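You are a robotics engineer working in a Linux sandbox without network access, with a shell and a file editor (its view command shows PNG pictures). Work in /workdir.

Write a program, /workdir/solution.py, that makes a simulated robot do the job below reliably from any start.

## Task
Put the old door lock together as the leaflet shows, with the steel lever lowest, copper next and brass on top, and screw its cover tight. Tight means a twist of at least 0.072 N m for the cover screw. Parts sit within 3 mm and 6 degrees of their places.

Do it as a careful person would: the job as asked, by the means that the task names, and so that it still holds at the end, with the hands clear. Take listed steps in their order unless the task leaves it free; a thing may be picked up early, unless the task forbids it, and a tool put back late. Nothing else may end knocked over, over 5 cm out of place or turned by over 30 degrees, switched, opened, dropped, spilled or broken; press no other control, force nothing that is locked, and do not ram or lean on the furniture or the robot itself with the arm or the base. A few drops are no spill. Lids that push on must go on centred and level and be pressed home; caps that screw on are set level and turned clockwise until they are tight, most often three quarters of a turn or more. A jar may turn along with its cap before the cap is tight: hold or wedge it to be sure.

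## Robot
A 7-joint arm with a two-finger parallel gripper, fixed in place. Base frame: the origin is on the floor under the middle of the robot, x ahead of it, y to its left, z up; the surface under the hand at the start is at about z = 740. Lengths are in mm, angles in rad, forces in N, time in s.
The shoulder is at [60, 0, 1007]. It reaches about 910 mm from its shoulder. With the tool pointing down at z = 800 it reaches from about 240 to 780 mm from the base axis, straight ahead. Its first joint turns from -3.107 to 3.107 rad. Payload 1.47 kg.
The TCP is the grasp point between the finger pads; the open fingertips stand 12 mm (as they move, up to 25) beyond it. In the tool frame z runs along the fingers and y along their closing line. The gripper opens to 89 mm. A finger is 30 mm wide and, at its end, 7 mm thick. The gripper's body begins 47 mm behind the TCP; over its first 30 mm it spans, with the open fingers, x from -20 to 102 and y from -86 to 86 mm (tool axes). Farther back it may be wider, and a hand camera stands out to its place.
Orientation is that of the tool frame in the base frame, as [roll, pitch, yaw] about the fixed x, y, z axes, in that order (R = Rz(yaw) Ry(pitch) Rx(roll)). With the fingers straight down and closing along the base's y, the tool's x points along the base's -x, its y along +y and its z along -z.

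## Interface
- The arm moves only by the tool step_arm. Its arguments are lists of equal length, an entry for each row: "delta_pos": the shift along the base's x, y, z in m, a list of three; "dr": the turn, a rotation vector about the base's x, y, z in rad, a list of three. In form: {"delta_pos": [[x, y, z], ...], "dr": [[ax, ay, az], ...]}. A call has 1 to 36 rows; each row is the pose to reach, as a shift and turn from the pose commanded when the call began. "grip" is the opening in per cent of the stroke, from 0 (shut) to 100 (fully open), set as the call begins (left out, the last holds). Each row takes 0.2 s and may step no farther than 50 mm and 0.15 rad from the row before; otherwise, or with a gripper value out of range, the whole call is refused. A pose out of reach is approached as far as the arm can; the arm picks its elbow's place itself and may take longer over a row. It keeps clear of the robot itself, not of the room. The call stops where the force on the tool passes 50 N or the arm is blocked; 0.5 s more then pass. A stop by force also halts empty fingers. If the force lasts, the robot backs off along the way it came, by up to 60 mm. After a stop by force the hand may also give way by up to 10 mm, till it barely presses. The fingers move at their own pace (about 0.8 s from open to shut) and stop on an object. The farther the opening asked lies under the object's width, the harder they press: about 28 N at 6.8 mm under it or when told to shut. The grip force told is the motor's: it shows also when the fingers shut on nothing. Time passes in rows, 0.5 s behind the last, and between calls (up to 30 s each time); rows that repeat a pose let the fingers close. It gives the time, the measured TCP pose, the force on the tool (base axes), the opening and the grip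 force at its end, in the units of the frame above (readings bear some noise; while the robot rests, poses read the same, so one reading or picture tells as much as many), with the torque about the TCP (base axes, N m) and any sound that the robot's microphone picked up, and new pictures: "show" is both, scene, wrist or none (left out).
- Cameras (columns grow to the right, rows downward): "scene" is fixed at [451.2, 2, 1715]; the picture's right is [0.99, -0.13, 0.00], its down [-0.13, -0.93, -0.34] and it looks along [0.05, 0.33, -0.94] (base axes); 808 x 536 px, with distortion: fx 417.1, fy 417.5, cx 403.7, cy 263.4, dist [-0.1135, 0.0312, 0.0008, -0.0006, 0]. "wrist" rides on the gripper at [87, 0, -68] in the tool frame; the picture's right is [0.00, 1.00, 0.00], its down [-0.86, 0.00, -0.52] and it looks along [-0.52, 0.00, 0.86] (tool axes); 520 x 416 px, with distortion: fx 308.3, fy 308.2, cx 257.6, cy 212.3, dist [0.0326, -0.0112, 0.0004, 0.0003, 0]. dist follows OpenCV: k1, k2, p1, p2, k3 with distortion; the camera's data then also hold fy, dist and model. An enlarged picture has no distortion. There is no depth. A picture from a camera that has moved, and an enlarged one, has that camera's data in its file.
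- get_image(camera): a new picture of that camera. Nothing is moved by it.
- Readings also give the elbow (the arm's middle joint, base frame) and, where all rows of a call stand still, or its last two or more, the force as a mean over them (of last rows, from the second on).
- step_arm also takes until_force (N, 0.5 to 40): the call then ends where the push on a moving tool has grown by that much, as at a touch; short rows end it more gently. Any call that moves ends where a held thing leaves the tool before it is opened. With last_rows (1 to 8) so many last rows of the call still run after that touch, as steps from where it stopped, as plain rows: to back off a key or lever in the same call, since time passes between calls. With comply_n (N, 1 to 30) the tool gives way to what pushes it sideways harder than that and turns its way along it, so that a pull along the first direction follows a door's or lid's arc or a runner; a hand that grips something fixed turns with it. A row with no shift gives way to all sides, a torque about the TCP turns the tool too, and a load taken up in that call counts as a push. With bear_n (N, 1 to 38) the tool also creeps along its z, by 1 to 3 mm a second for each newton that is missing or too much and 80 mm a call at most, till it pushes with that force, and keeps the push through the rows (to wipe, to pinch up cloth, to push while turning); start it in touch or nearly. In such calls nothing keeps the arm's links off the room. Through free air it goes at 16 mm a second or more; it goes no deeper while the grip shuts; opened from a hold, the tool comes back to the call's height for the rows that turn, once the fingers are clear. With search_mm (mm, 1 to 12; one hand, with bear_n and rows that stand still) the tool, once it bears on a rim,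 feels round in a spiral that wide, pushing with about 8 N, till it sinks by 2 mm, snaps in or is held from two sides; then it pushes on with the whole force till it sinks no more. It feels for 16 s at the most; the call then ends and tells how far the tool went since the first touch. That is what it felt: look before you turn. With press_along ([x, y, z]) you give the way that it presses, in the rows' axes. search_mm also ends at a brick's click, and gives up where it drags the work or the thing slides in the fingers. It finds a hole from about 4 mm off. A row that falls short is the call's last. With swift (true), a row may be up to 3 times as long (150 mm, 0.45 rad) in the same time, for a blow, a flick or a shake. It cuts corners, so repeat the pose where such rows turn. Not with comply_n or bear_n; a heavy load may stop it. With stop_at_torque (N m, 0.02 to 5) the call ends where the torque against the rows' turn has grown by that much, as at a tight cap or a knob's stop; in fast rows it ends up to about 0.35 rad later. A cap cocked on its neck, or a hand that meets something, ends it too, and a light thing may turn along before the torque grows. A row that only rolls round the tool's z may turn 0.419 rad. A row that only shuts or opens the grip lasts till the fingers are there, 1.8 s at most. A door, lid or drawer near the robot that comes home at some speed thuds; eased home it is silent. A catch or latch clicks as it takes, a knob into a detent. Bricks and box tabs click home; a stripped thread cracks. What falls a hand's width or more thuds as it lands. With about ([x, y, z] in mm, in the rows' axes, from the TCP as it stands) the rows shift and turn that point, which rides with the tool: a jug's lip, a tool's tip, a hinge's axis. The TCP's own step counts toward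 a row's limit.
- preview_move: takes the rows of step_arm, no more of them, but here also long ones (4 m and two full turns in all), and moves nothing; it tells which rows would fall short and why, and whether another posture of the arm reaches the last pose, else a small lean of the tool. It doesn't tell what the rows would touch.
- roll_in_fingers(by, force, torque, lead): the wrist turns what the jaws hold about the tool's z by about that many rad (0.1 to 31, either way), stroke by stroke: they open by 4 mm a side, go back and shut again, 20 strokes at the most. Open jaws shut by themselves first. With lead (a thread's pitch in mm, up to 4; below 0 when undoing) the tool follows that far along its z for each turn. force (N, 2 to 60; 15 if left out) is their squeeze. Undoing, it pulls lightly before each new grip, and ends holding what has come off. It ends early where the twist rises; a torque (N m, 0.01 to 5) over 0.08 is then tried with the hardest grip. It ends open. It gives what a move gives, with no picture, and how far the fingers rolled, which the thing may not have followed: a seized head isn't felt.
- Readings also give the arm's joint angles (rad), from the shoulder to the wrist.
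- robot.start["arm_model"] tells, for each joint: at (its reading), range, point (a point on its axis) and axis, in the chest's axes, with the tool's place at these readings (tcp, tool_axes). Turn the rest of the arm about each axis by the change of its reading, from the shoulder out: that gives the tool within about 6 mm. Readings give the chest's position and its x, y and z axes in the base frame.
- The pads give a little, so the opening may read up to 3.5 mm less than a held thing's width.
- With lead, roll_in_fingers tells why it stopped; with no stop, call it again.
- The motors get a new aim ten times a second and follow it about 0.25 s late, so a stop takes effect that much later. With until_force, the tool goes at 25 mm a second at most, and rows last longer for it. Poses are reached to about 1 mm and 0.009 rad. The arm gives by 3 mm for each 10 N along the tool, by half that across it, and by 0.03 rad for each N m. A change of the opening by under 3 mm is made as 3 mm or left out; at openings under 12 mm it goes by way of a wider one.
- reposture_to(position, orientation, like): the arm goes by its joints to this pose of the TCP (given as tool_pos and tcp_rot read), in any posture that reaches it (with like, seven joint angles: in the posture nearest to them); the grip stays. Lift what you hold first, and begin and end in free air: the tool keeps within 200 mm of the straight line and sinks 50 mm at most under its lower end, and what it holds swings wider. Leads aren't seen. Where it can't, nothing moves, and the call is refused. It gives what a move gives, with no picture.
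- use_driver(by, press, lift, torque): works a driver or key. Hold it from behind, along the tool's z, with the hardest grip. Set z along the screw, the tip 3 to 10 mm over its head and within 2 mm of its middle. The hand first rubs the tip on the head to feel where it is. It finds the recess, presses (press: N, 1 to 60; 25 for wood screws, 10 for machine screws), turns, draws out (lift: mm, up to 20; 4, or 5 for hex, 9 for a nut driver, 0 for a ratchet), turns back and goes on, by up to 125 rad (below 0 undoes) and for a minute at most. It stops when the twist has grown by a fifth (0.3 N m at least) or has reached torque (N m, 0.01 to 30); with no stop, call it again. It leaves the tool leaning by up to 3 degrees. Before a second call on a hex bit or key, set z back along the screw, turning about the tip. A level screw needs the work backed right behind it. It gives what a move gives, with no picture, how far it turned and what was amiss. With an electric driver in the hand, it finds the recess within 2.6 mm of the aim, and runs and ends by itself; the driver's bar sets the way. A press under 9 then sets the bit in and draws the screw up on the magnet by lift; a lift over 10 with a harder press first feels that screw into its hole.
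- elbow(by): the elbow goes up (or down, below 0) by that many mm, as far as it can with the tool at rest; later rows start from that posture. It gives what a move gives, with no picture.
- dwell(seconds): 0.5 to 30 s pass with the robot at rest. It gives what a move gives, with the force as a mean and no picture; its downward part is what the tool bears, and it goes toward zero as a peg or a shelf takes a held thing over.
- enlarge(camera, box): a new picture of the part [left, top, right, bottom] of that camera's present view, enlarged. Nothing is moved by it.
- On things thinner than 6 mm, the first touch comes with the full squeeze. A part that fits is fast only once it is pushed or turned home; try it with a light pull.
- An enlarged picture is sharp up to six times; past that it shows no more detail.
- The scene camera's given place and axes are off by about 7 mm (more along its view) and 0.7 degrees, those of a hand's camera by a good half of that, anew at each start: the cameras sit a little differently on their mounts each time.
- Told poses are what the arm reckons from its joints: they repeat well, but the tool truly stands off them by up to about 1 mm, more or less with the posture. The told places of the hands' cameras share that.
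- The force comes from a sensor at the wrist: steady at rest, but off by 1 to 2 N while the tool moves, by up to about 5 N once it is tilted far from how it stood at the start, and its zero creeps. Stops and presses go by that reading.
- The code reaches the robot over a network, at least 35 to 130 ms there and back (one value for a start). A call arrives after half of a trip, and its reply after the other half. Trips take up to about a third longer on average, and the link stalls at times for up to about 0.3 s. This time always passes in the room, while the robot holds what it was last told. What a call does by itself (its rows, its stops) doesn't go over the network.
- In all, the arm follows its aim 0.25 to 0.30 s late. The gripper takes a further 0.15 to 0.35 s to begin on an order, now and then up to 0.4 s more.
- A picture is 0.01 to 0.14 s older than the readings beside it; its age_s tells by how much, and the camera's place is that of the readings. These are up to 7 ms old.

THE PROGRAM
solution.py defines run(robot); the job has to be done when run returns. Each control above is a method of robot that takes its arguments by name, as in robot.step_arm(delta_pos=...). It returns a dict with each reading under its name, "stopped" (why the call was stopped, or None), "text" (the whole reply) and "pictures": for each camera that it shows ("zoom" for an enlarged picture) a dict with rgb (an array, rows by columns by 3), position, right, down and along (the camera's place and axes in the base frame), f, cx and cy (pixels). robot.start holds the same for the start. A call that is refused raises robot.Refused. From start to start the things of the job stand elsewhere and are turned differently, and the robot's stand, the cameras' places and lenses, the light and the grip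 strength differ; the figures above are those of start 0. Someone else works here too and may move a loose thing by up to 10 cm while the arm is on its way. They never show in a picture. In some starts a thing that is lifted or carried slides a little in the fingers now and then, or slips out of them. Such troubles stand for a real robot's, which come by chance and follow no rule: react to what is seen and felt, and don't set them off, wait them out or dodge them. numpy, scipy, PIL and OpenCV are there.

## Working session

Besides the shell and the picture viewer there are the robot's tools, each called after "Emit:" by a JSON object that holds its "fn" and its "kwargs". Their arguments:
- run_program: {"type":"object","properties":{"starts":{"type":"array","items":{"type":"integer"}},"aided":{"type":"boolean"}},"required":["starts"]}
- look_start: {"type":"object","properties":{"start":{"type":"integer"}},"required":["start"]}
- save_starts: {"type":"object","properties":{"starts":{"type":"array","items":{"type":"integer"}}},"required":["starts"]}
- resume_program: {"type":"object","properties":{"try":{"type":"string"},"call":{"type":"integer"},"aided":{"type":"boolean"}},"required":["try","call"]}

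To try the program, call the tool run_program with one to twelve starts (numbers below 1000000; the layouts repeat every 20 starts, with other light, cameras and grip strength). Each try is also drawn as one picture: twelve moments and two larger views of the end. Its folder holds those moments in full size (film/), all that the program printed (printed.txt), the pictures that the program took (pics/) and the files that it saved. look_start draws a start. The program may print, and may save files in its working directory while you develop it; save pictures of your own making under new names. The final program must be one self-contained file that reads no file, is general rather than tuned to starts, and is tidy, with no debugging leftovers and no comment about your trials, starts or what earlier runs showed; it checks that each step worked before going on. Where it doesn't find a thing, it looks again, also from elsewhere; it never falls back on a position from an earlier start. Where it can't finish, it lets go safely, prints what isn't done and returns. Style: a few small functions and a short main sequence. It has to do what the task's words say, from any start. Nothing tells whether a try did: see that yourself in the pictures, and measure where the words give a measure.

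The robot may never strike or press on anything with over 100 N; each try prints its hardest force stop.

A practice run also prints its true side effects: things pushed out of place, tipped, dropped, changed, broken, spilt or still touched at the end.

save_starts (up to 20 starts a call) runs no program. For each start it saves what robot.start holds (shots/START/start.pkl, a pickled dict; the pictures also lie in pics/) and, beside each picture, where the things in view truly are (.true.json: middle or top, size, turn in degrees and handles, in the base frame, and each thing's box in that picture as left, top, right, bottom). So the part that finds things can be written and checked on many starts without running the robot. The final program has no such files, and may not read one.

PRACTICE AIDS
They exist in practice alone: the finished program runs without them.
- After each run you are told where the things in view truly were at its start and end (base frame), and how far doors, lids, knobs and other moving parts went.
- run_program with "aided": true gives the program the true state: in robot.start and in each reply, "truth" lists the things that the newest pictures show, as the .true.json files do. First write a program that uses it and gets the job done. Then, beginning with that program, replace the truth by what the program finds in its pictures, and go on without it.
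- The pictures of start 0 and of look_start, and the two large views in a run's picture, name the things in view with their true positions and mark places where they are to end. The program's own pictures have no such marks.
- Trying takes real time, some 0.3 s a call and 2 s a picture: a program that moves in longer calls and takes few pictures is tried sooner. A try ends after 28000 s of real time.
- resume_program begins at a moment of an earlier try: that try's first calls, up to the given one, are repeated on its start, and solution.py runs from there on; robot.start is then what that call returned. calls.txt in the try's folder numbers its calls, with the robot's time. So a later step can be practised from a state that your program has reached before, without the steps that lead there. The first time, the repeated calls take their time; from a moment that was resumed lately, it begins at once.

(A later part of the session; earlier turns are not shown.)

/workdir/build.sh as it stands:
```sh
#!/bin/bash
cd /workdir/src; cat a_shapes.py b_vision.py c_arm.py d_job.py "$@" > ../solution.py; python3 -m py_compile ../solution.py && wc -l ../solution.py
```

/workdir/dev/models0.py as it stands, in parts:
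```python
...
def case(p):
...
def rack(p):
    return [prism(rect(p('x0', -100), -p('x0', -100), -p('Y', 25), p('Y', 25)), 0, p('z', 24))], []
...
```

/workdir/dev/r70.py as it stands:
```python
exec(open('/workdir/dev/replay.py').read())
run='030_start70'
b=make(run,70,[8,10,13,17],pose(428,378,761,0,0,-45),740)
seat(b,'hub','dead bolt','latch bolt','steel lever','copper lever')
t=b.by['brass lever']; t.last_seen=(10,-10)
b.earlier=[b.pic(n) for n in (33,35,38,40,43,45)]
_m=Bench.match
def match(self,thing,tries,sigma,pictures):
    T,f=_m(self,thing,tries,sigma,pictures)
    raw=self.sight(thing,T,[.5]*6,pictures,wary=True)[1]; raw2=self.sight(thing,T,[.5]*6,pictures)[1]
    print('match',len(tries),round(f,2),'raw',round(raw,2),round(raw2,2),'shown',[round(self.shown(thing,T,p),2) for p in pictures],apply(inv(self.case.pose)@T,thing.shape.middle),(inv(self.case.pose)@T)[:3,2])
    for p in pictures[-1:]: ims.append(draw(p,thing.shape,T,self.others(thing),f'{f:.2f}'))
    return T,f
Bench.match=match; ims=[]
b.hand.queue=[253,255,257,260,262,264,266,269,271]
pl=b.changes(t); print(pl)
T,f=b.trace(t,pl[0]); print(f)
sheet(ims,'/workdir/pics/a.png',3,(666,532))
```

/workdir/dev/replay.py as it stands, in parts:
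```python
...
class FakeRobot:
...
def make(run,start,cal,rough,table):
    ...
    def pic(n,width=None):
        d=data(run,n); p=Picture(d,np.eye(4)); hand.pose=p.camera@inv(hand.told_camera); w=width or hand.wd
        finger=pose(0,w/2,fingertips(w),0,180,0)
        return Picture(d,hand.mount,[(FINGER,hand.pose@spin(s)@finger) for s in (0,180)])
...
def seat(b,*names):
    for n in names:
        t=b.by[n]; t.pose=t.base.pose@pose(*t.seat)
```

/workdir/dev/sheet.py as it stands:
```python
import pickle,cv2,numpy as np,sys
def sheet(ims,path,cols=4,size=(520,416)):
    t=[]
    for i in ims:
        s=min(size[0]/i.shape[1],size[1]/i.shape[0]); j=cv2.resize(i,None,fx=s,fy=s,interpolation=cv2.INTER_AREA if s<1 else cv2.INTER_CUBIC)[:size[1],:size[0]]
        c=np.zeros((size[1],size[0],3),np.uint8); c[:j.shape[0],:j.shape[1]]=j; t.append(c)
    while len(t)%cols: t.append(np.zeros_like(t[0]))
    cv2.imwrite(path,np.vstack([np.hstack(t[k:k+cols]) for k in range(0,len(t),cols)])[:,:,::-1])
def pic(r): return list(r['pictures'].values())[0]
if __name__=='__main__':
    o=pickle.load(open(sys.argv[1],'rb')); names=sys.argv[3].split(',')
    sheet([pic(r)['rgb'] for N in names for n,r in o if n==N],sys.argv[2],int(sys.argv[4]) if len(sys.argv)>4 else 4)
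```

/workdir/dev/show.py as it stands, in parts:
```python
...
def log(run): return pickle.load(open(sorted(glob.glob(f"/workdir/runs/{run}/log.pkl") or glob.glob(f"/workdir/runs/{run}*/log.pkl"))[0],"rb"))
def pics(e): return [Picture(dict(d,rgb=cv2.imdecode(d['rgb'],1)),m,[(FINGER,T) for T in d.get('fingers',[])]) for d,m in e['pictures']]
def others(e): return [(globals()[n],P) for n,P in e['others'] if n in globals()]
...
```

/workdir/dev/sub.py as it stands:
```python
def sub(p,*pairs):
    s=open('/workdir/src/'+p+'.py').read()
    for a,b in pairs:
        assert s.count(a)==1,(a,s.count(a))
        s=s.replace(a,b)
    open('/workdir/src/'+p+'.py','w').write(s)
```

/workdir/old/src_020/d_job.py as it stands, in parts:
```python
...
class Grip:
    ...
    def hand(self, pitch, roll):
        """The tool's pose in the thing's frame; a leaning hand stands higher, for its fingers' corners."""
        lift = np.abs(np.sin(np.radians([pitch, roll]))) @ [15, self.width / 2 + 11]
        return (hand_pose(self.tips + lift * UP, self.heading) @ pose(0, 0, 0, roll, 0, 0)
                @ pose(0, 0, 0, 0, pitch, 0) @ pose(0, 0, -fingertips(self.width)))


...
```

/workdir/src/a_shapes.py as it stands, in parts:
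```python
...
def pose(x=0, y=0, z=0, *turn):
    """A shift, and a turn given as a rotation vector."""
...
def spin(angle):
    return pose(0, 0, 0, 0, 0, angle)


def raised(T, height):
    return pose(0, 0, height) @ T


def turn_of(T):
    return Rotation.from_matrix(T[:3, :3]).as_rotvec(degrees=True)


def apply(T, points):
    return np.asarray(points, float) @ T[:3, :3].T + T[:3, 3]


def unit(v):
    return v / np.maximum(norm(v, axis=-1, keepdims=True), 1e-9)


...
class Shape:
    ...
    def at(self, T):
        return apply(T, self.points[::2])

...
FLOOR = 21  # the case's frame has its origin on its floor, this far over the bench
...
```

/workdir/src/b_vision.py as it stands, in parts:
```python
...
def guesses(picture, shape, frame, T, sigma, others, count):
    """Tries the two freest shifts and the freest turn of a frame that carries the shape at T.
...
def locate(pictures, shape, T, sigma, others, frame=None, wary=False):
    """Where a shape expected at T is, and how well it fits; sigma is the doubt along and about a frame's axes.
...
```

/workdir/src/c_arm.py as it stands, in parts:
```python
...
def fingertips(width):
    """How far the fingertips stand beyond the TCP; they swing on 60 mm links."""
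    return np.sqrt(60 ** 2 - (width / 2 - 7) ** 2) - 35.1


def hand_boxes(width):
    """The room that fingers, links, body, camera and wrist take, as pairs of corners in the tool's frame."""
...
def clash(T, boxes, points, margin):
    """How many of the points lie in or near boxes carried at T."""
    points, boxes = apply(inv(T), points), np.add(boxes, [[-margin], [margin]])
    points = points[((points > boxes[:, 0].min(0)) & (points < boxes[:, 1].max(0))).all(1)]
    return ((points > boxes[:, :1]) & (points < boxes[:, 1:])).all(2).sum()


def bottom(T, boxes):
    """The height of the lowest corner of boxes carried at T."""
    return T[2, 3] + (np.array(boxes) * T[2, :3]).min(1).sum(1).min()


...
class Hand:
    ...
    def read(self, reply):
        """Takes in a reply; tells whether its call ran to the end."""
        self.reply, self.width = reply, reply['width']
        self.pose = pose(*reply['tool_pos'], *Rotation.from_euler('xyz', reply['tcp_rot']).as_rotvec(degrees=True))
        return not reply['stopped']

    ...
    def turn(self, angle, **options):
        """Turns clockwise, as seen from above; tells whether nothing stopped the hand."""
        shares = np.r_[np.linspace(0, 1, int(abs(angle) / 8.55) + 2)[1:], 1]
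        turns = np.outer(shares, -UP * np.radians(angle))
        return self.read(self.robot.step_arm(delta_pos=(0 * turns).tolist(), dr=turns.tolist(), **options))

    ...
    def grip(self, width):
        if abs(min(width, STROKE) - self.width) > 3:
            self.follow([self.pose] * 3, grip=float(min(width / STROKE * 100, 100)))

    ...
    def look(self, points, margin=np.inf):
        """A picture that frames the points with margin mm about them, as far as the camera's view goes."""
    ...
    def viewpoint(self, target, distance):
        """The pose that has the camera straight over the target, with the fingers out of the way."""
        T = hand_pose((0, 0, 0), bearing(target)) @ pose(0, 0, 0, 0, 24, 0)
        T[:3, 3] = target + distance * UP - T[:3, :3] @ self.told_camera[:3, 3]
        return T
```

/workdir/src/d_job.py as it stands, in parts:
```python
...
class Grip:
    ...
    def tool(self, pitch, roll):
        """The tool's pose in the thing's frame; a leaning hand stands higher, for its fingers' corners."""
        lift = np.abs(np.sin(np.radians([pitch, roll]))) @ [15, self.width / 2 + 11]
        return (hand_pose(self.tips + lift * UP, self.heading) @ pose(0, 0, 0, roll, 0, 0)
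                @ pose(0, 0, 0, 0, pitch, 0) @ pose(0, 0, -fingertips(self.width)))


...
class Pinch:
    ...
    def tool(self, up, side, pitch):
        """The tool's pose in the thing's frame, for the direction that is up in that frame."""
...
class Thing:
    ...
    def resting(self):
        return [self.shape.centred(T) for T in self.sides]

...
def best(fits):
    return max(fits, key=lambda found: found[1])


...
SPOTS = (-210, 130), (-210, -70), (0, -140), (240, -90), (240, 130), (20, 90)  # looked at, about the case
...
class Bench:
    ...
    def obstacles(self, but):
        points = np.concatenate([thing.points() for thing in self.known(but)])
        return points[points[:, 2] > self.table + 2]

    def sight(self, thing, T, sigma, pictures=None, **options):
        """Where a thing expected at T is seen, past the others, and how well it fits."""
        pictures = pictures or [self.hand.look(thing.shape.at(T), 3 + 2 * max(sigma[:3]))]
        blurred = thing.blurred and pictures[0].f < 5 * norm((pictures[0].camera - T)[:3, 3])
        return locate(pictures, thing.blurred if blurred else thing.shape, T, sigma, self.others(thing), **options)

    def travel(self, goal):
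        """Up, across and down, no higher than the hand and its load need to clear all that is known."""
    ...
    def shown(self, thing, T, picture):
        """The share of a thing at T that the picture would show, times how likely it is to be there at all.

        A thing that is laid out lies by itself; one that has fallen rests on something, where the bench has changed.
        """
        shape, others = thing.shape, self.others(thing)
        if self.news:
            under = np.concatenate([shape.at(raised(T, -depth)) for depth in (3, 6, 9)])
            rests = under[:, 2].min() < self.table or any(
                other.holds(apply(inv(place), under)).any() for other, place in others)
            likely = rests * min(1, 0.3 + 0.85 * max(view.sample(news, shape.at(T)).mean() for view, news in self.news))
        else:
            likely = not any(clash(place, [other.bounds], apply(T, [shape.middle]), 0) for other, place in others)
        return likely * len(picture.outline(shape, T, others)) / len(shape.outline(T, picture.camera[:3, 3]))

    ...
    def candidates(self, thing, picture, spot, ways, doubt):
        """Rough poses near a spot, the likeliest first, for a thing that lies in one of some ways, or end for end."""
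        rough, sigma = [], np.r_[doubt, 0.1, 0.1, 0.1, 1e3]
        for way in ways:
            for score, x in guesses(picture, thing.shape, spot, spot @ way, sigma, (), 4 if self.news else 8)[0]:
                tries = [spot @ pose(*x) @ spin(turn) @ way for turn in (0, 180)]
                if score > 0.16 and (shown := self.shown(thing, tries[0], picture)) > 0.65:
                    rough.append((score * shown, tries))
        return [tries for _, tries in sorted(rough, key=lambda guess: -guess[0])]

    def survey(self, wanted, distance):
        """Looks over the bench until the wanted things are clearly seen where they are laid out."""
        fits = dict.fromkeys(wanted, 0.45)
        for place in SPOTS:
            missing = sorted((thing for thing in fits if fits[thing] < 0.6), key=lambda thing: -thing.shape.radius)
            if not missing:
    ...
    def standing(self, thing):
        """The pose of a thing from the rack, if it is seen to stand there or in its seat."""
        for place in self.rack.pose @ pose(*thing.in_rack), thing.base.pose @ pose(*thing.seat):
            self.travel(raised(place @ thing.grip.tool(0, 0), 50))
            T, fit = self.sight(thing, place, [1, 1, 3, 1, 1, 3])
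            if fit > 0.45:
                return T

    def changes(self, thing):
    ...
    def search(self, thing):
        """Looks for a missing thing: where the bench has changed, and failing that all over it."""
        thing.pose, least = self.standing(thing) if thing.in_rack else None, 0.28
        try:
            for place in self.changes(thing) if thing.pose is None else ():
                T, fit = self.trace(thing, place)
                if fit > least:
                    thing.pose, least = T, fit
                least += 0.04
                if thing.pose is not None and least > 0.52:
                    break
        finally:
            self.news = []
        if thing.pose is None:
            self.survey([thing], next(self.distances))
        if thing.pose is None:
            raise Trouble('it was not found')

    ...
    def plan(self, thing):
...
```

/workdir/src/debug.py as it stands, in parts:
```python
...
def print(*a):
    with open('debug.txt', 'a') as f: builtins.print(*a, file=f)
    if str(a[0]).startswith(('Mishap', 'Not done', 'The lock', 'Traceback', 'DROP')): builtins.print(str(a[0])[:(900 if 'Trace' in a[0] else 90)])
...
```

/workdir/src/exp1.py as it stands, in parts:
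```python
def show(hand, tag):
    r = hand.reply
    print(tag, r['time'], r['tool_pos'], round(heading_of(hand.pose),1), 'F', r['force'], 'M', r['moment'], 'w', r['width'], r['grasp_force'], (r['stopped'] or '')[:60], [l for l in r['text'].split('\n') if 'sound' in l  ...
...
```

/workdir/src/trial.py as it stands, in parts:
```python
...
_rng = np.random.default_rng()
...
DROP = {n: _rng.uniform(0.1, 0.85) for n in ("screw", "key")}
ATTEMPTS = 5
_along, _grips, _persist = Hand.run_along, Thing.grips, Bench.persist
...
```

View /workdir/pics/a.png

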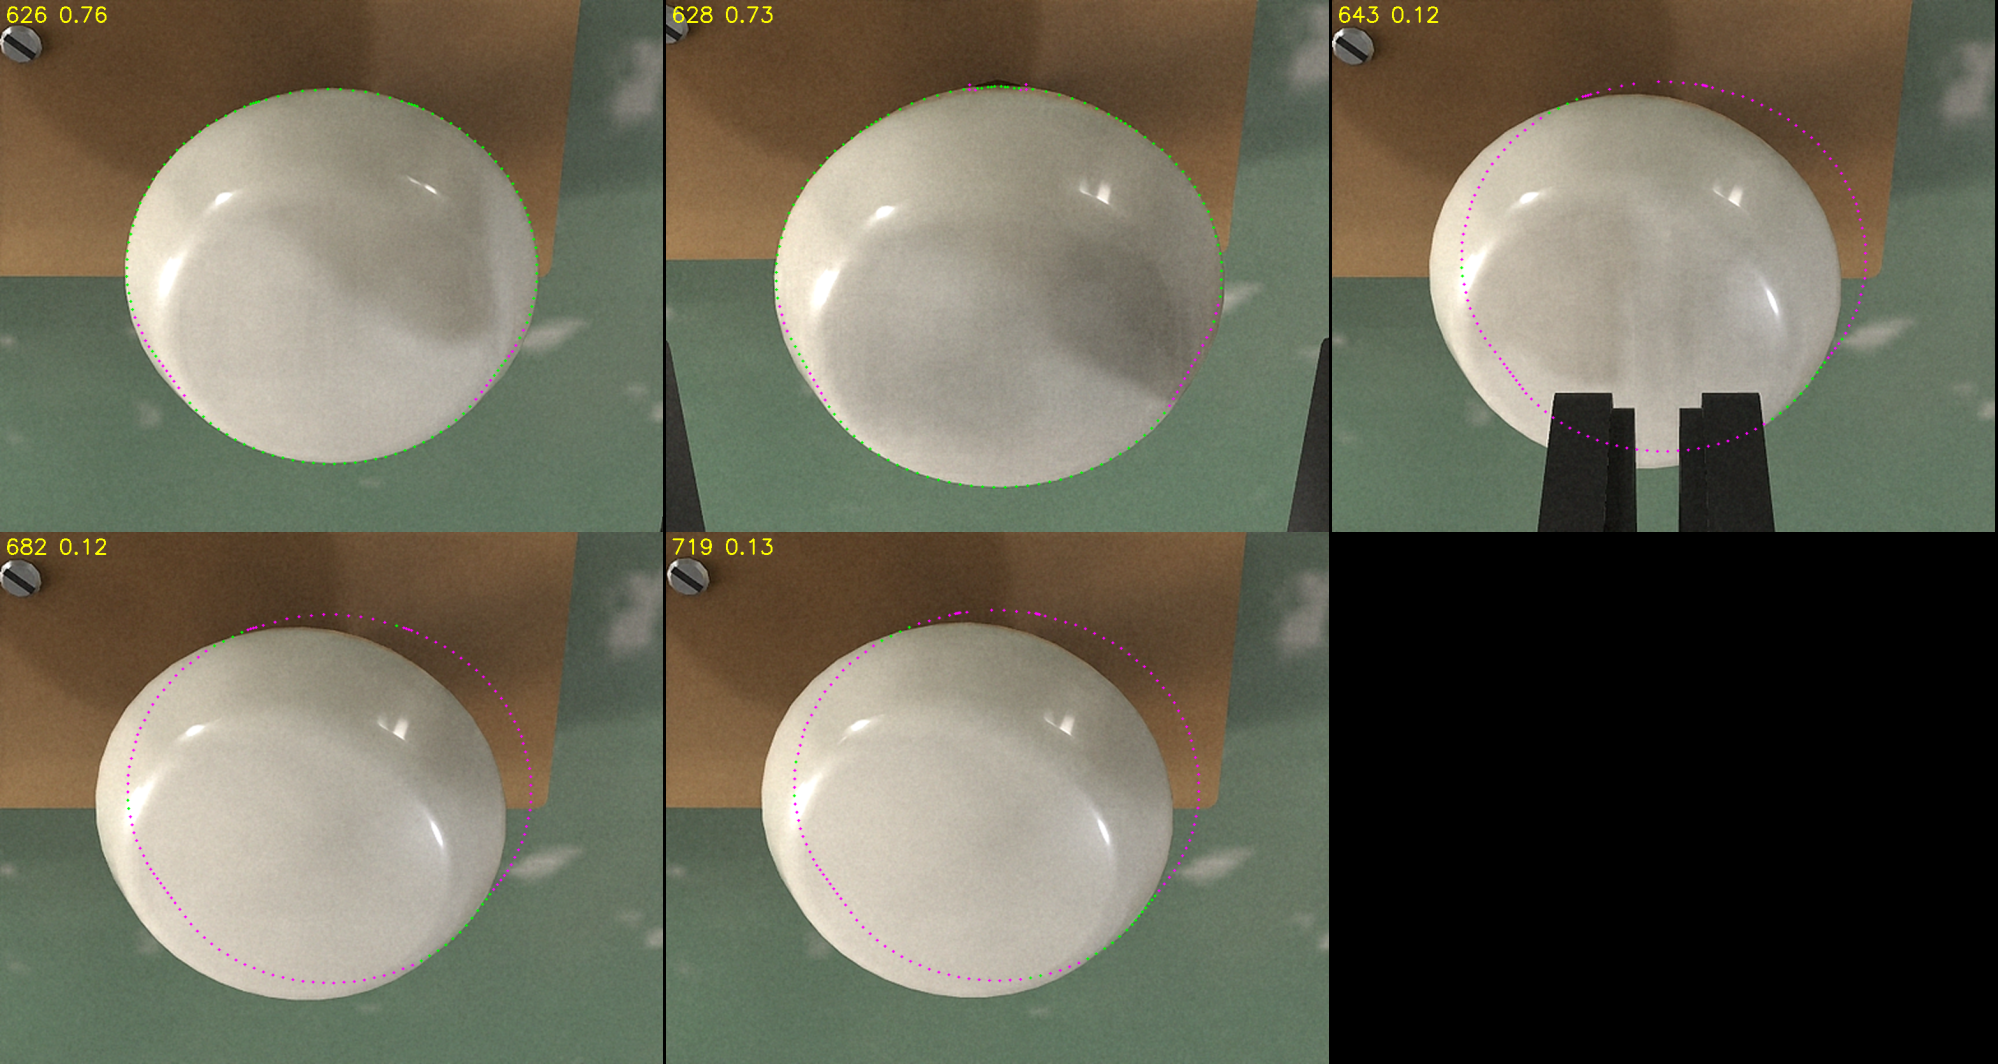

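```bash
cd /workdir/dev; cat t_trace.py; echo ------; cat t_search.py | head -60; echo -----; cat t_plan.py | head -40; cat sub.py; nproc; ls ../runs | sed 's/_start.*//' | uniq -c | tr '\n' ' '
```

```text
import sys,json,time,pickle
import show
exec(''.join(open(f'/workdir/src/{f}.py').read() for f in ('a_shapes','b_vision','c_arm','d_job')))
class R: start=pickle.load(open('/workdir/shots/0/start.pkl','rb'))
def crop(run,k,m,point,margin):
    d=json.load(open(f'/workdir/runs/{run}/pics/{k:03d}_zoom.json')); d['rgb']=cv2.imread(f'/workdir/runs/{run}/pics/{k:03d}_zoom.png')[:,:,::-1].copy()
    p=Picture(d,m); q=apply(inv(p.camera),point); u=p.project(q); s=min(2.5,max(1,208/(margin*p.f/q[2])))
    A=np.array([[s,0,260-s*u[0]],[0,s,208-s*u[1]]]); d['rgb']=cv2.warpAffine(d['rgb'],A,(520,416),flags=cv2.INTER_CUBIC)
    d['cx'],d['cy']=A@[d['cx'],d['cy'],1]; d['f']*=s
    if 'fy' in d: d['fy']*=s
    return Picture(d,m)
VIEWS={1:[(574,261),(565,270),(582,279),(557,287)],2:[(1083,574),(1091,565),(1101,582),(1099,557)],4:[(819,560),(827,552),(836,577),(844,569)],5:[(560,327),(552,319),(569,310)]}
CASES=[('023_start4',104,'hub',(545,-194,751)),('023_start4',480,'screw',(603,-152,750)),('023_start4',1029,'key',(580,-153,762)),('023_start0',407,'screw',(538,334,743)),('023_start0',937,'key',(517,179,753)),('023_start0',543,'knob',(546,308,774))]
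ims=[]
for n in map(int,sys.argv[1]):
    run,k,name,true=CASES[n]
    L=show.log(run); m=L[100]['pictures'][0][1]; b=Bench(R); b.table=741; t=[p for p in b.parts if p.name==name][0]
    e=[e for e in L[130:] if e['shape']==name.upper() and e['wary']][0]
    oth=[(globals().get(n) or getattr(show,n),P) for n,P in e['others'] if n not in('FINGER','X')]; b.others=lambda but:oth; b.hand.fingers=lambda:[]
    from t_tray import told
    b.case.pose=[P for s_,P in oth if s_ is CASE][0]; b.first_views=[Picture.__new__(Picture) for _ in VIEWS[n]]
    def load(k):
        p=Picture.__new__(Picture); p.__dict__=told(run,k,m).__dict__; return p
    b.first_views=[load(q) for _,q in VIEWS[n]]; it=iter(VIEWS[n]); b.look_over=lambda *a:(load(next(it)[0]),None)
    b.hand.width=88.8; t.last_seen=apply(inv(b.case.pose),true)[:2]+[15,10]
    P=b.changes(t); print('changes',P.tolist(),'true',apply(inv(b.case.pose),true).round())
    spot=b.case.pose@pose(*P[0],-21); doubt=8+t.shape.radius/4; t0=time.time()
    picture=crop(run,k,m,spot[:3,3],t.shape.radius+2*doubt)
    ways=[pose(0,0,*level)@side for level,side in product(FALLEN,t.resting())]
    C=b.candidates(t,picture,spot,ways,(doubt,doubt)); t1=time.time()
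    print(name,len(C),[int(norm(apply(c[0],t.shape.middle)-true)) for c in C[:12]])
    T,fit=b.match(t,sum(C[:12],[]) or [spot@ways[0]],[6,6,5,4,4,5],[picture])
    print('   ',round(fit,2),apply(T,t.shape.middle).round(),true,T[2,:3].round(2),'%.0fs %.0fs'%(t1-t0,time.time()-t1))
    ims.append(show.draw(picture,t.shape,T,oth,f'{name} {fit:.2f}'))
show.sheet(ims,'/workdir/pics/a.png',3,(660,528))
------
import sys,time,pickle,json
sys.path.insert(0,'/workdir/dev')
exec(open('/workdir/src/a_shapes.py').read()+open('/workdir/src/b_vision.py').read())
from sheet import sheet
np.set_printoptions(precision=2,suppress=True,linewidth=200)
def draw(pic,shape,T,others=(),gain=1.3):
    im=cv2.resize(np.clip(pic.rgb*gain,0,255).astype(np.uint8),None,fx=2,fy=2,interpolation=cv2.INTER_CUBIC)
    i=pic.outline(shape,T,others)
    for u in pic.project(apply(inv(pic.camera)@T,shape.points[i])): cv2.circle(im,(int(round((u[0]*2+.5)*4)),int(round((u[1]*2+.5)*4))),3,(255,0,255),-1,cv2.LINE_AA,2)
    return im
ims=[]
for s in range(20):
    d=pickle.load(open(f'/workdir/shots/{s}/start.pkl','rb'))['pictures']['wrist']
    p=Picture(d,np.eye(4)); ray=p.camera[:3,:3]@[0,-.15,1]; c=p.camera[:3,3]+ray*(740-p.camera[2,3])/ray[2]
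    t=time.time(); T0=pose(*c)
    g,step=guesses(p,CASE,T0,T0,np.array([120,120,1e-3,1e-3,1e-3,1e3]),(),4)
    t1=time.time()
    T=T0@pose(*g[0][1]); T,f=locate([p],CASE,T,[4,4,4,0,0,2])
    print(s,[(round(float(a),2),np.round(x[5])) for a,x in g],T[:3,3],turn_of(T)[2].round(1),round(f,2),round(t1-t,1),round(time.time()-t1,1))
    ims.append(draw(p,CASE,T))
sheet(ims,'/workdir/pics/a.png',5,(416,333))
-----
"""offline: plans for things lying on their sides"""
import sys,pickle,glob,time
exec(''.join(open(f'/workdir/src/{f}.py').read() for f in ('a_shapes','b_vision','c_arm','d_job')))
np.set_printoptions(precision=2,suppress=True,linewidth=200)
class R: start=pickle.load(open('/workdir/shots/0/start.pkl','rb'))
def bench():
    b=Bench(R); b.table=740
    b.case.pose=pose(428,379,761)@spin(-45); C=b.case.pose@pose(0,0,-21)
    b.leaflet.pose=pose(657,431,740)@spin(-38); b.rails.pose=b.tray.pose=C@pose(-219.5,-76); b.rack.pose=C@pose(235,40)
    true={'latch bolt':(450,659,0,-43),'dead bolt':(300,596,0,-42),'hub':(585,406,0,-23),'steel lever':(219,481,14,-45),'copper lever':(258,520,14,-45),'brass lever':(179,441,14,-45),'cover':(526,131,0,-48),'rose':(656,323,0,-17),'screwdriver':(319,300,0,-44)}
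    for t in [b.driver,*b.parts]:
        if t.in_rack: t.pose=b.rack.pose@pose(*t.in_rack)
        else: x,y,z,a=true[t.name]; t.pose=pose(x,y,740+z,0,0,a)@t.resting()[0]
        t.home=t.pose
    return b
def describe(b,t,hold):
    T=t.pose@hold.turn@hold.tool
    tip=apply(hold.tool,(0,0,fingertips(hold.width)))
    return f"{'WORK' if hold.works else 'pinch'} w{hold.width} play {hold.play} tip {tip.round()} pitch {np.degrees(np.arctan2(T[2,0],-T[2,2])):.0f} roll {wrist_roll(T):.0f}"
if __name__=='__main__':
    b=bench(); only=sys.argv[2:] 
    for t in [b.driver,*b.parts]:
        t0=time.time(); print(t.name,'at home:',describe(b,t,b.plan(t)),'%.1fs'%(time.time()-t0))
    rng=np.random.default_rng(int(sys.argv[1]) if len(sys.argv)>1 else 0)
    for t in [*b.parts[:7],b.parts[7],b.driver,*b.parts[8:]]:
        if not(t.name in('copper lever','steel lever') or only and t.name not in only):
          for k,side in enumerate(t.resting()):
            home=t.home
            t.pose=b.case.pose@pose(-90,135,-21,0,0,rng.uniform(0,360))@side
            print(t.name,'side',k,side[2,:3])
            for step in range(4):
                t0=time.time(); hold=b.plan(t); t1=time.time()
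                if hold.works and (step or t is not b.driver): print('    ',describe(b,t,hold)); break
                b.load,b.held,b.hand.width=t,inv(hold.tool),hold.width
                cost,loose,rest=t.release(hold.tool,hold.width); st,bs,se=b.stowing(t,hold.tool,hold.width,b.obstacles(t))
                if st<cost:
                    H=bs.pose@se@hold.tool
                    print('    ',describe(b,t,hold),bs.name+'| STOW cost %.0f lean %.0f roll %.0f %.1fs'%(st,np.degrees(np.arctan2(H[2,0],-H[2,2])),wrist_roll(H),t1-t0)); t.pose=bs.pose@se; continue
                place=b.free_place(loose,rest); H=place@loose@hold.tool
                print('    ',describe(b,t,hold),'| cost %.0f tilt %.0f fall %.0f lean %.0f rest %.0f'%(cost,angle_between(loose[2,:3],UP),apply(loose,t.shape.hull)[:,2].min(),np.degrees(np.arctan2(H[2,0],-H[2,2])),angle_between(rest[2,:3],UP)),'at',(inv(b.case.pose)@place)[:2,3],round(bearing((inv(b.case.pose)@place)[:3,0])),'%.1fs %.1fs'%(t1-t0,time.time()-t1))
def sub(p,*pairs):
    s=open('/workdir/src/'+p+'.py').read()
    for a,b in pairs:
        assert s.count(a)==1,(a,s.count(a))
        s=s.replace(a,b)
    open('/workdir/src/'+p+'.py','w').write(s)
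2
      1 002       1 003       1 004       1 005       1 006       1 007       1 008       1 009       1 010       1 011       1 012       1 013       2 014      12 015       1 016       1 017      12 018       6 019       6 020       1 021       2 022       2 023      12 024       1 025       4 026       4 027       4 028      12 029      12 030 
```

```bash
cd /workdir; cp -r src old/src_030; cd dev; cat > /tmp/e.py <<'E'
from sub import sub
sub('d_job',
("apply(T, [shape.middle]), 0) for other, place in others)","apply(T, [shape.middle]), -3) for other, place in others)"),
('''        """Rough poses near a spot, the likeliest first, for a thing that lies in one of some ways, or end for end."""
        rough, sigma = [], np.r_[doubt, 0.1, 0.1, 0.1, 1e3]
        for way in ways:
            for score, x in guesses(picture, thing.shape, spot, spot @ way, sigma, (), 4 if self.news else 8)[0]:
                tries = [spot @ pose(*x) @ spin(turn) @ way for turn in (0, 180)]
                if score > 0.16 and (shown := self.shown(thing, tries[0], picture)) > 0.65:
                    rough.append((score * shown, tries))
''','''        """Rough poses near a spot, the likeliest first, for a thing that lies in one of some ways, or end for end.

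        One picture hardly tells how far off a fallen thing is, so that is tried nearer and farther.
        """
        rough, sigma, eye = [], np.r_[doubt, 0.1, 0.1, 0.1, 1e3], unit((picture.camera - spot)[:3, 3])
        count, lifts, least = (4, (0, -6, 6, -12, 12, 18), 0.45) if self.news else (8, (0,), 0.65)
        for way in ways:
            for score, x in guesses(picture, thing.shape, spot, spot @ way, sigma, (), count)[0]:
                if score > 0.16:
                    places = [pose(*lift * eye) @ spot @ pose(*x) for lift in lifts]
                    place, shown = best((place, self.shown(thing, place @ way, picture)) for place in places)
                    if shown > least:
                        rough.append((score * shown, [place @ spin(turn) @ way for turn in (0, 180)]))
'''),
('''        """The pose of a thing from the rack, if it is seen to stand there or in its seat."""
        for place in self.rack.pose @ pose(*thing.in_rack), thing.base.pose @ pose(*thing.seat):
            self.travel(raised(place @ thing.grip.tool(0, 0), 50))
            T, fit = self.sight(thing, place, [1, 1, 3, 1, 1, 3])
            if fit > 0.45:
                return T
''','''        """The pose of a thing from the rack, if it is seen to stand or lean there or in its seat."""
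        for place in self.rack.pose @ pose(*thing.in_rack), thing.base.pose @ pose(*thing.seat):
            self.travel(raised(place @ thing.grip.tool(0, 0), 50))
            hole, close = place @ pose(0, 0, 15), [self.hand.look(thing.shape.at(place), 10)]
            tries = [hole @ pose(0, 0, 0, *lean, 0) @ pose(0, 0, -15) for lean in product(range(-8, 9, 2), repeat=2)]
            T, fit = best(self.sight(thing, T, [0.4, 0.4, 3, 1.5, 1.5, 3], close, frame=hole) for T in tries)
            if fit > 0.45:
                return T

    def at_home(self, thing):
        """The pose of a thing that is seen to lie about where it was first taken."""
        if thing.home is not None:
            self.travel(self.hand.viewpoint(apply(thing.home, thing.shape.middle), next(self.distances)))
            close = [self.hand.look(thing.shape.at(thing.home), 20)]
            T, fit = self.match(thing, [thing.home], [4, 4, 1, 0.5, 0.5, 4], close)
            if fit > 0.55:
                return T
'''),
('''        """Looks for a missing thing: where the bench has changed, and failing that all over it."""
        thing.pose, least = self.standing(thing) if thing.in_rack else None, 0.28
''','''        """Looks for a missing thing: where it came from, where the bench has changed, and then all over it."""
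        thing.pose, least = self.standing(thing) if thing.in_rack else self.at_home(thing), 0.28
'''))
E
PYTHONPATH=. python3 /tmp/e.py; cat > r68b.py <<'E'
exec(open('/workdir/dev/replay.py').read())
import time
run='030_start68'
b=make(run,68,[13,15,18,22],pose(428,378,761,0,0,-45),740)
seat(b,'hub','dead bolt','latch bolt','steel lever','copper lever','brass lever','cover','screw','rose','key')
t=b.by['knob']; b.rack.pose=pose(668,194,740,0,0,-45)@pose(-65,0,0)
place=b.rack.pose@pose(*t.in_rack)
_s=Bench.sight; F=[]
def s(self,*a,**k):
    r=_s(self,*a,**k); F.append(r[1]); return r
Bench.sight=s
for q,w in ([626],60),([643],5),([682],89),([719],89),([645,645],5):
    b.hand.queue=list(q); b.hand.wd=w; t0=time.time(); F.clear()
    T=b.standing(t)
    print(q,round(max(F),2),None if T is None else (apply(T,t.shape.middle),turn_of(inv(place)@T),(inv(place)@T)[:3,3]),round(time.time()-t0))
E
python3 r68b.py; time python3 r70.py
```

```text
case [426.74 378.28 761.03] -44.77858084006342 0.35233697086906074 [0.5  0.44 7.75] [ 0.22 -0.13 -0.1 ]
[626] 0.76 (array([667.78, 194.11, 782.24]), array([ 0.26, -0.46, -0.38]), array([0.06, 0.09, 1.44])) 12
[643] 0.62 (array([666.5 , 195.38, 782.52]), array([ 0.24, -5.42, -0.03]), array([1.44, 0.07, 1.88])) 11
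[682] 0.75 (array([666.45, 195.33, 782.34]), array([ 0.44, -5.41,  0.1 ]), array([1.44, 0.12, 1.71])) 11
[719] 0.75 (array([666.38, 195.39, 782.51]), array([ 0.46, -5.59,  0.04]), array([1.45, 0.13, 1.88])) 11
[645, 645] 0.14 None 18
case [428.73 377.98 761.03] -44.993459736188264 0.4359856758749351 [1.49 1.04 5.69] [ 0.87  0.05 -0.01]
[[   8  -10]
 [-188  -14]
 [-248  -82]]
match 26 0.66 raw 0.81 0.81 shown [np.float32(0.82)] [-0.15 -4.51 11.5 ] [-0.03  0.57  0.82]
match 27 0.59 raw 0.73 0.73 shown [np.float32(0.81), np.float32(0.79)] [-0.22 -4.71 11.57] [-0.04  0.57  0.82]
match 21 0.59 raw 0.73 0.73 shown [np.float32(0.81), np.float32(0.79)] [-0.22 -4.71 11.57] [-0.04  0.57  0.82]
match 12 0.59 raw 0.73 0.73 shown [np.float32(0.81), np.float32(0.79)] [-0.22 -4.71 11.57] [-0.04  0.57  0.82]
match 21 0.59 raw 0.73 0.73 shown [np.float32(0.81), np.float32(0.79)] [-0.22 -4.71 11.57] [-0.04  0.57  0.82]
match 2 0.15 raw 0.41 0.41 shown [np.float32(0.4), np.float32(0.34)] [  0.08 -19.46   8.77] [-0. -0.  1.]
0.5900411893963053
real	0m43.589s
user	0m43.655s
sys	0m0.136s
```

View /workdir/pics/a.png

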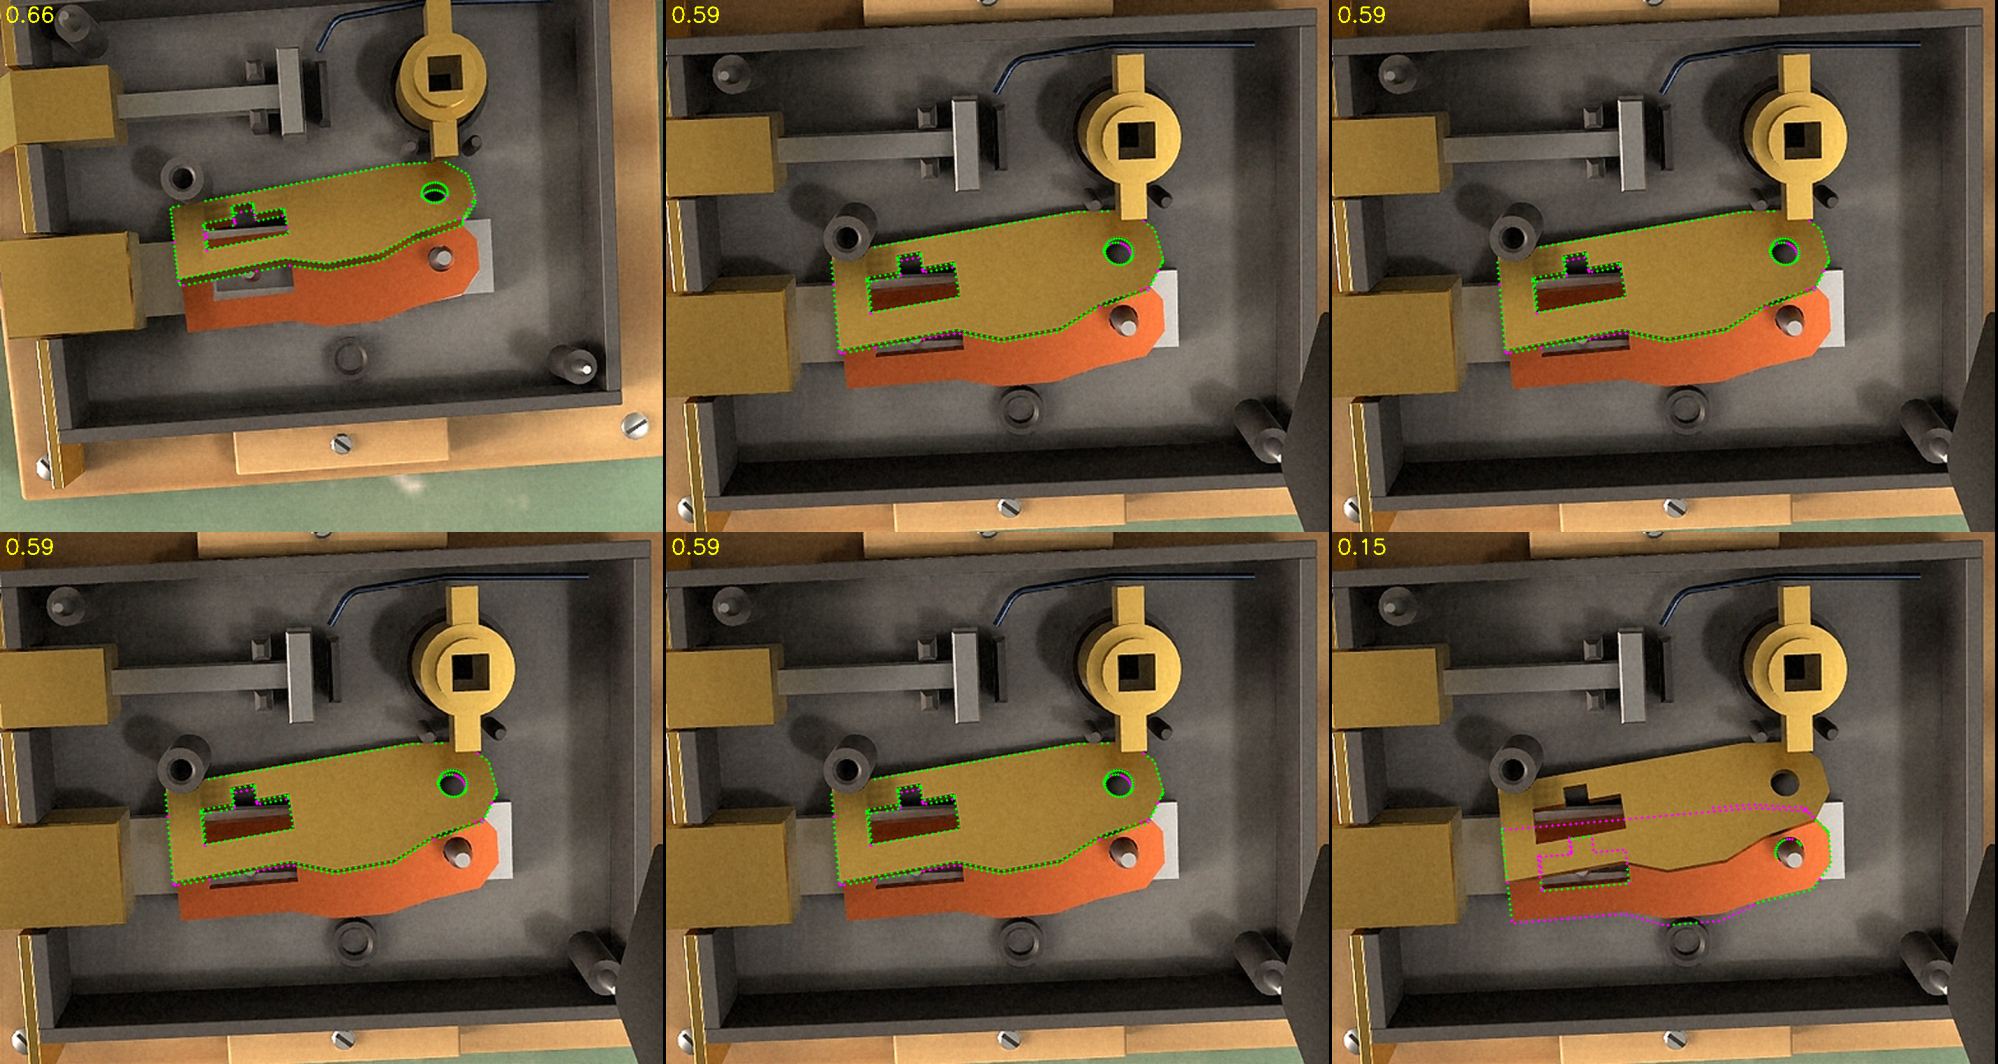

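```bash
cd /workdir/dev; cat > r64.py <<'E'
exec(open('/workdir/dev/replay.py').read())
run='030_start64'
b=make(run,64,[10,13,16,20],pose(570,-35,761,0,0,-90),740)
seat(b,'hub','dead bolt','latch bolt','steel lever')
t=b.by['copper lever']; b.tray.pose=b.rails.pose=b.case.pose@pose(-219.5,-76,-20.2)
_l=b.hand.look
for n in 273,275,311,313,380,382:
    p=b.pic(n); spot=b.case.pose@pose(*SPOTS[0 if n in(273,311,380) else 1],-FLOOR)
    C=b.candidates(t,p,spot,[raised(t.resting()[0],l) for l in (0,14)],(75,60))
    print(n,[apply(c[0],t.shape.middle).round() for c in C[:6]])
run='030_start70'
b=make(run,70,[8,10,13,17],pose(428,378,761,0,0,-45),740)
seat(b,'hub','dead bolt','latch bolt','steel lever','copper lever')
t=b.by['brass lever']
T0=b.case.pose@pose(-3,-5,12,-25,0,0)@spin(5)@t.resting()[0]
ps=[b.pic(269),b.pic(271)]
T,f=b.sight(t,T0,[6,6,4,10,4,5],ps[:2]); t.pose,f=b.sight(t,T,[2,2,4,10,4,2],ps[:2]); print(f)
t.home=pose(175,451,754,0,0,-48)
for k in range(6):
    h=b.plan(t); H=t.pose@h.turn@h.tool; C=inv(b.case.pose)@H
    print('works',h.works,'w',round(h.width,1),'play',h.play,'give',round(h.give),'tip',apply(C,(0,0,fingertips(h.width))),'closing',C[:3,1],'z',C[:3,2],'clash',[int(clash(H,hand_boxes(h.width+h.play),b.obstacles(t),m)) for m in (0.5,2,6)],'bottom',round(bottom(C,hand_boxes(h.width+h.play)),1))
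    t.failed.append(H)
E
python3 r64.py
```

```text
case [569.88 -35.74 761.02] -90.19325603849879 0.6798622653092142 [1.59 2.22 5.16] [-0.25 -0.25 -0.16]
273 [array([558., 185., 756.])]
275 [array([556., 185., 756.]), array([440., 185., 756.]), array([511., 219., 756.]), array([559., 227., 756.]), array([553., 182., 756.])]
311 [array([558., 185., 756.])]
313 [array([440., 185., 756.]), array([559., 185., 756.]), array([511., 219., 756.]), array([559., 227., 756.]), array([445., 183., 756.])]
380 [array([558., 185., 756.]), array([777., 226., 742.]), array([750.,  94., 756.]), array([753.,  97., 756.]), array([798., 115., 742.]), array([748., 211., 742.])]
382 [array([556., 185., 756.]), array([440., 185., 756.])]
case [428.73 377.98 761.03] -44.993459736188264 0.4359856758749351 [1.49 1.04 5.69] [ 0.87  0.05 -0.01]
0.7367262928143847
works False w 80 play 9 give 4 tip [-1.58  7.44 14.24] closing [ 0.99  0.12 -0.04] z [-0.09  0.45 -0.89] clash [0, 4, 59] bottom 8.3
works False w 80 play 5 give 4 tip [  0.95 -13.58  14.24] closing [ 0.99  0.12 -0.04] z [ 0.02 -0.46 -0.89] clash [0, 2, 60] bottom 7.0
works False w 80 play 5 give 4 tip [-1.43  7.48 18.03] closing [ 0.99  0.12 -0.04] z [-0.11  0.7  -0.71] clash [0, 0, 37] bottom 6.7
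works False w 80 play 5 give 4 tip [-0.86  3.72 20.79] closing [ 0.99  0.12 -0.04] z [-0.12  0.88 -0.45] clash [0, 0, 127] bottom 6.2
works False w 80 play 9 give 4 tip [-1.58  7.44 14.24] closing [ 0.99  0.12 -0.04] z [-0.09  0.45 -0.89] clash [0, 4, 59] bottom 8.3
works False w 80 play 5 give 4 tip [  0.95 -13.58  14.24] closing [ 0.99  0.12 -0.04] z [ 0.02 -0.46 -0.89] clash [0, 2, 60] bottom 7.0
```

```bash
cd /workdir/dev; cat > r_stand.py <<'E'
import show,glob,sys
exec(''.join(open(f'/workdir/src/{f}.py').read() for f in ('a_shapes','b_vision','c_arm','d_job')))
for run in sorted(glob.glob('/workdir/runs/02[6-9]*/log.pkl')):
    L=show.log(run.split('/')[-2]); k=0
    for n,e in enumerate(L):
        if list(e['sigma'])==[1,1,3,1,1,3] and k<4:
            k+=1
            shape=getattr(show,e['shape']); ps=show.pics(e); oth=show.others(e); hole=e['T']@pose(0,0,15)
            T,fit=best(show.locate(ps,shape,hole@pose(0,0,0,*lean,0)@pose(0,0,-15),[.4,.4,3,1.5,1.5,3],oth,frame=hole) for lean in product(range(-8,9,4),repeat=2))
            print(run.split('/')[-2],n,e['shape'],round(e['fit'],2),'->',round(fit,2),turn_of(inv(e['T'])@T).round(1),(inv(e['T'])@T)[:3,3].round(1),flush=True)
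E
timeout 500 python3 r_stand.py
```

```text
026_start40 119 SCREW 0.12 -> 0.11 [3.9 8.  0. ] [-2.1  1.  -0. ]
026_start40 120 SCREW 0.11 -> 0.16 [-8.1 -8.2  0. ] [ 2.  -2.  -3.7]
026_start40 237 SCREW 0.07 -> 0.11 [3.9 4.1 0. ] [-1.1  1.   0.2]
026_start40 238 SCREW 0.12 -> 0.19 [-8.1 -8.2  0. ] [ 2.  -2.1 -3.6]
026_start44 124 SCREW 0.1 -> 0.12 [-8.   7.9  0.1] [-2.1 -2.1 -2.8]
026_start44 125 SCREW 0.1 -> 0.14 [-0.  8.  0.] [-2.1  0.  -1.4]
026_start44 226 SCREW 0.11 -> 0.12 [ 8.1  7.9 -0.1] [-2.   2.2 -0.2]
026_start44 227 SCREW 0.1 -> 0.13 [-8.1  3.9  0.1] [-1.1 -2.1 -3.2]
026_start46 220 SCREW 0.1 -> 0.1 [ 4.1 -0.1 -0.1] [ 0.1  1.2 -0.7]
026_start46 221 SCREW 0.17 -> 0.24 [-0.2  7.9  0.1] [-2.3  0.  -7.3]
026_start46 384 KEY 0.1 -> 0.13 [-0.9 -7.9  0.2] [ 2.1 -0.4  1.2]
026_start46 385 KEY 0.1 -> 0.15 [-3.4 -8.   1.1] [ 2.2 -1.   1.8]
026_start49 158 SCREW 0.1 -> 0.12 [-8.  8.  0.] [-2.1 -2.  -1.6]
026_start49 159 SCREW 0.13 -> 0.14 [-8.1  3.9  0.1] [-1.1 -2.1 -3.1]
026_start49 299 KEY 0.12 -> 0.13 [ 0.1 -7.9  0.4] [ 2.1 -0.2  0.9]
026_start49 300 KEY 0.12 -> 0.13 [-0.2  4.8  1.2] [-1.1 -0.2  3.3]
027_start40 125 SCREW 0.08 -> 0.12 [7.9 4.1 0. ] [-1.1  2.  -0.1]
027_start40 126 SCREW 0.11 -> 0.13 [-8.1 -8.   0. ] [ 2.1 -2.1 -0.6]
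027_start40 365 SCREW 0.1 -> 0.11 [ 0.2 -0.1 -0. ] [0.1 0.1 0.7]
027_start40 366 SCREW 0.1 -> 0.12 [-8. -8. -0.] [ 2.1 -2.1 -0.4]
027_start44 131 SCREW 0.09 -> 0.11 [ 8.1 -0.  -0. ] [0.  2.1 0.7]
027_start44 132 SCREW 0.1 -> 0.13 [-8.  8.  0.] [-2.1 -2.1 -0.7]
027_start44 264 KEY 0.12 -> 0.13 [ 0.1 -7.8  0.7] [ 2.1 -0.1  2.1]
027_start44 265 KEY 0.12 -> 0.14 [ 0.   4.5 -0. ] [-1.1  0.1  3.1]
027_start46 203 SCREW 0.09 -> 0.1 [ 8.1  4.  -0.1] [-1.   2.1  1.7]
027_start46 204 SCREW 0.08 -> 0.12 [-8. -0.  0.] [-0.  -2.1 -1. ]
027_start46 311 SCREW 0.1 -> 0.1 [ 8. -0. -0.] [0.  2.1 0.3]
027_start46 312 SCREW 0.03 -> 0.04 [0. 8. 0.] [-2.1 -0.   0.1]
027_start49 176 SCREW 0.09 -> 0.1 [-8.1 -8.1 -0. ] [ 2.  -2.  -2.3]
027_start49 177 SCREW 0.12 -> 0.14 [-8.1  7.8  0.1] [-2.1 -2.1 -3.6]
027_start49 316 SCREW 0.06 -> 0.09 [-8.1 -0.1  0. ] [-0.  -2.  -2.6]
027_start49 317 SCREW 0.16 -> 0.24 [-0.2  7.9  0.1] [-2.3  0.1 -7.4]
028_start40 207 SCREW 0.09 -> 0.11 [ 0.2 -0.1 -0. ] [0.1 0.1 0.8]
028_start40 208 SCREW 0.11 -> 0.13 [4. 8. 0.] [-2.1  1.1 -1.3]
028_start40 390 SCREW 0.08 -> 0.11 [ 4.2  7.9 -0.1] [-2.   1.2  1.1]
028_start40 391 SCREW 0.12 -> 0.12 [-8.  -4.1  0.1] [ 1.  -2.1 -2.4]
028_start44 130 SCREW 0.11 -> 0.12 [8. 4. 0.] [-1.1  2.1  0.3]
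028_start44 131 SCREW 0.12 -> 0.13 [-0.  8.  0.] [-2.1  0.  -1.3]
028_start44 263 KEY 0.68 -> 0.68 [-0.2  0.2 -0.9] [-0.   0.1  1.1]
028_start46 224 SCREW 0.11 -> 0.12 [ 4.1  3.9 -0. ] [-1.   1.2  0. ]
028_start46 225 SCREW 0.11 -> 0.12 [7.9 8.  0. ] [-2.1  2.1 -1.6]
028_start46 447 SCREW 0.1 -> 0.11 [ 8.  4. -0.] [-1.   2.1 -0.7]
028_start46 448 SCREW 0.13 -> 0.18 [-4.2  7.8  0.1] [-2.2 -1.  -6.9]
028_start49 370 SCREW 0.08 -> 0.08 [-8.1 -8.  -0. ] [ 2.1 -2.  -2.5]
028_start49 371 SCREW 0.15 -> 0.24 [-0.1  7.8  0. ] [-2.3  0.  -7.3]
028_start49 502 SCREW 0.09 -> 0.09 [-8.1 -8.1 -0. ] [ 2.1 -2.  -2.3]
028_start49 503 SCREW 0.21 -> 0.26 [-0.1  7.9  0. ] [-2.3  0.  -6.8]
029_start58 291 SCREW 0.1 -> 0.11 [ 8.1  3.9 -0.1] [-1.   2.2 -0.5]
029_start58 292 SCREW 0.28 -> 0.27 [-0.  0. -0.] [0.1 0.1 2.2]
```

```bash
cd /workdir; python3 - <<'E'
s=open('src/trial.py').read()
a=s.index('SKIP = '); b=s.index('ATTEMPTS = 5')
s=s[:a]+'''_INNER = ['hub', 'dead bolt', 'latch bolt', 'steel lever', 'copper lever', 'brass lever']
if _rng.random() < 0.62:
    SKIP, _names = {'screw', 'screwdriver', 'rose', 'key', 'knob', 'cover'}, _rng.choice(_INNER, 4, replace=False)
else:
    SKIP, _names = {*_INNER[1:], 'screwdriver'}, ['knob', *_rng.choice(['cover', 'screw', 'rose', 'key'], 2, replace=False)]
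FLIP = {}
DROP = {str(n): _rng.choice([_rng.uniform(0, 0.12), _rng.uniform(0.8, 1), _rng.uniform(0.6, 1)]) for n in _names}
'''+s[b:]
open('src/trial.py','w').write(s)
E
./build.sh debug.py trial.py
```

```text
1580 ../solution.py
```

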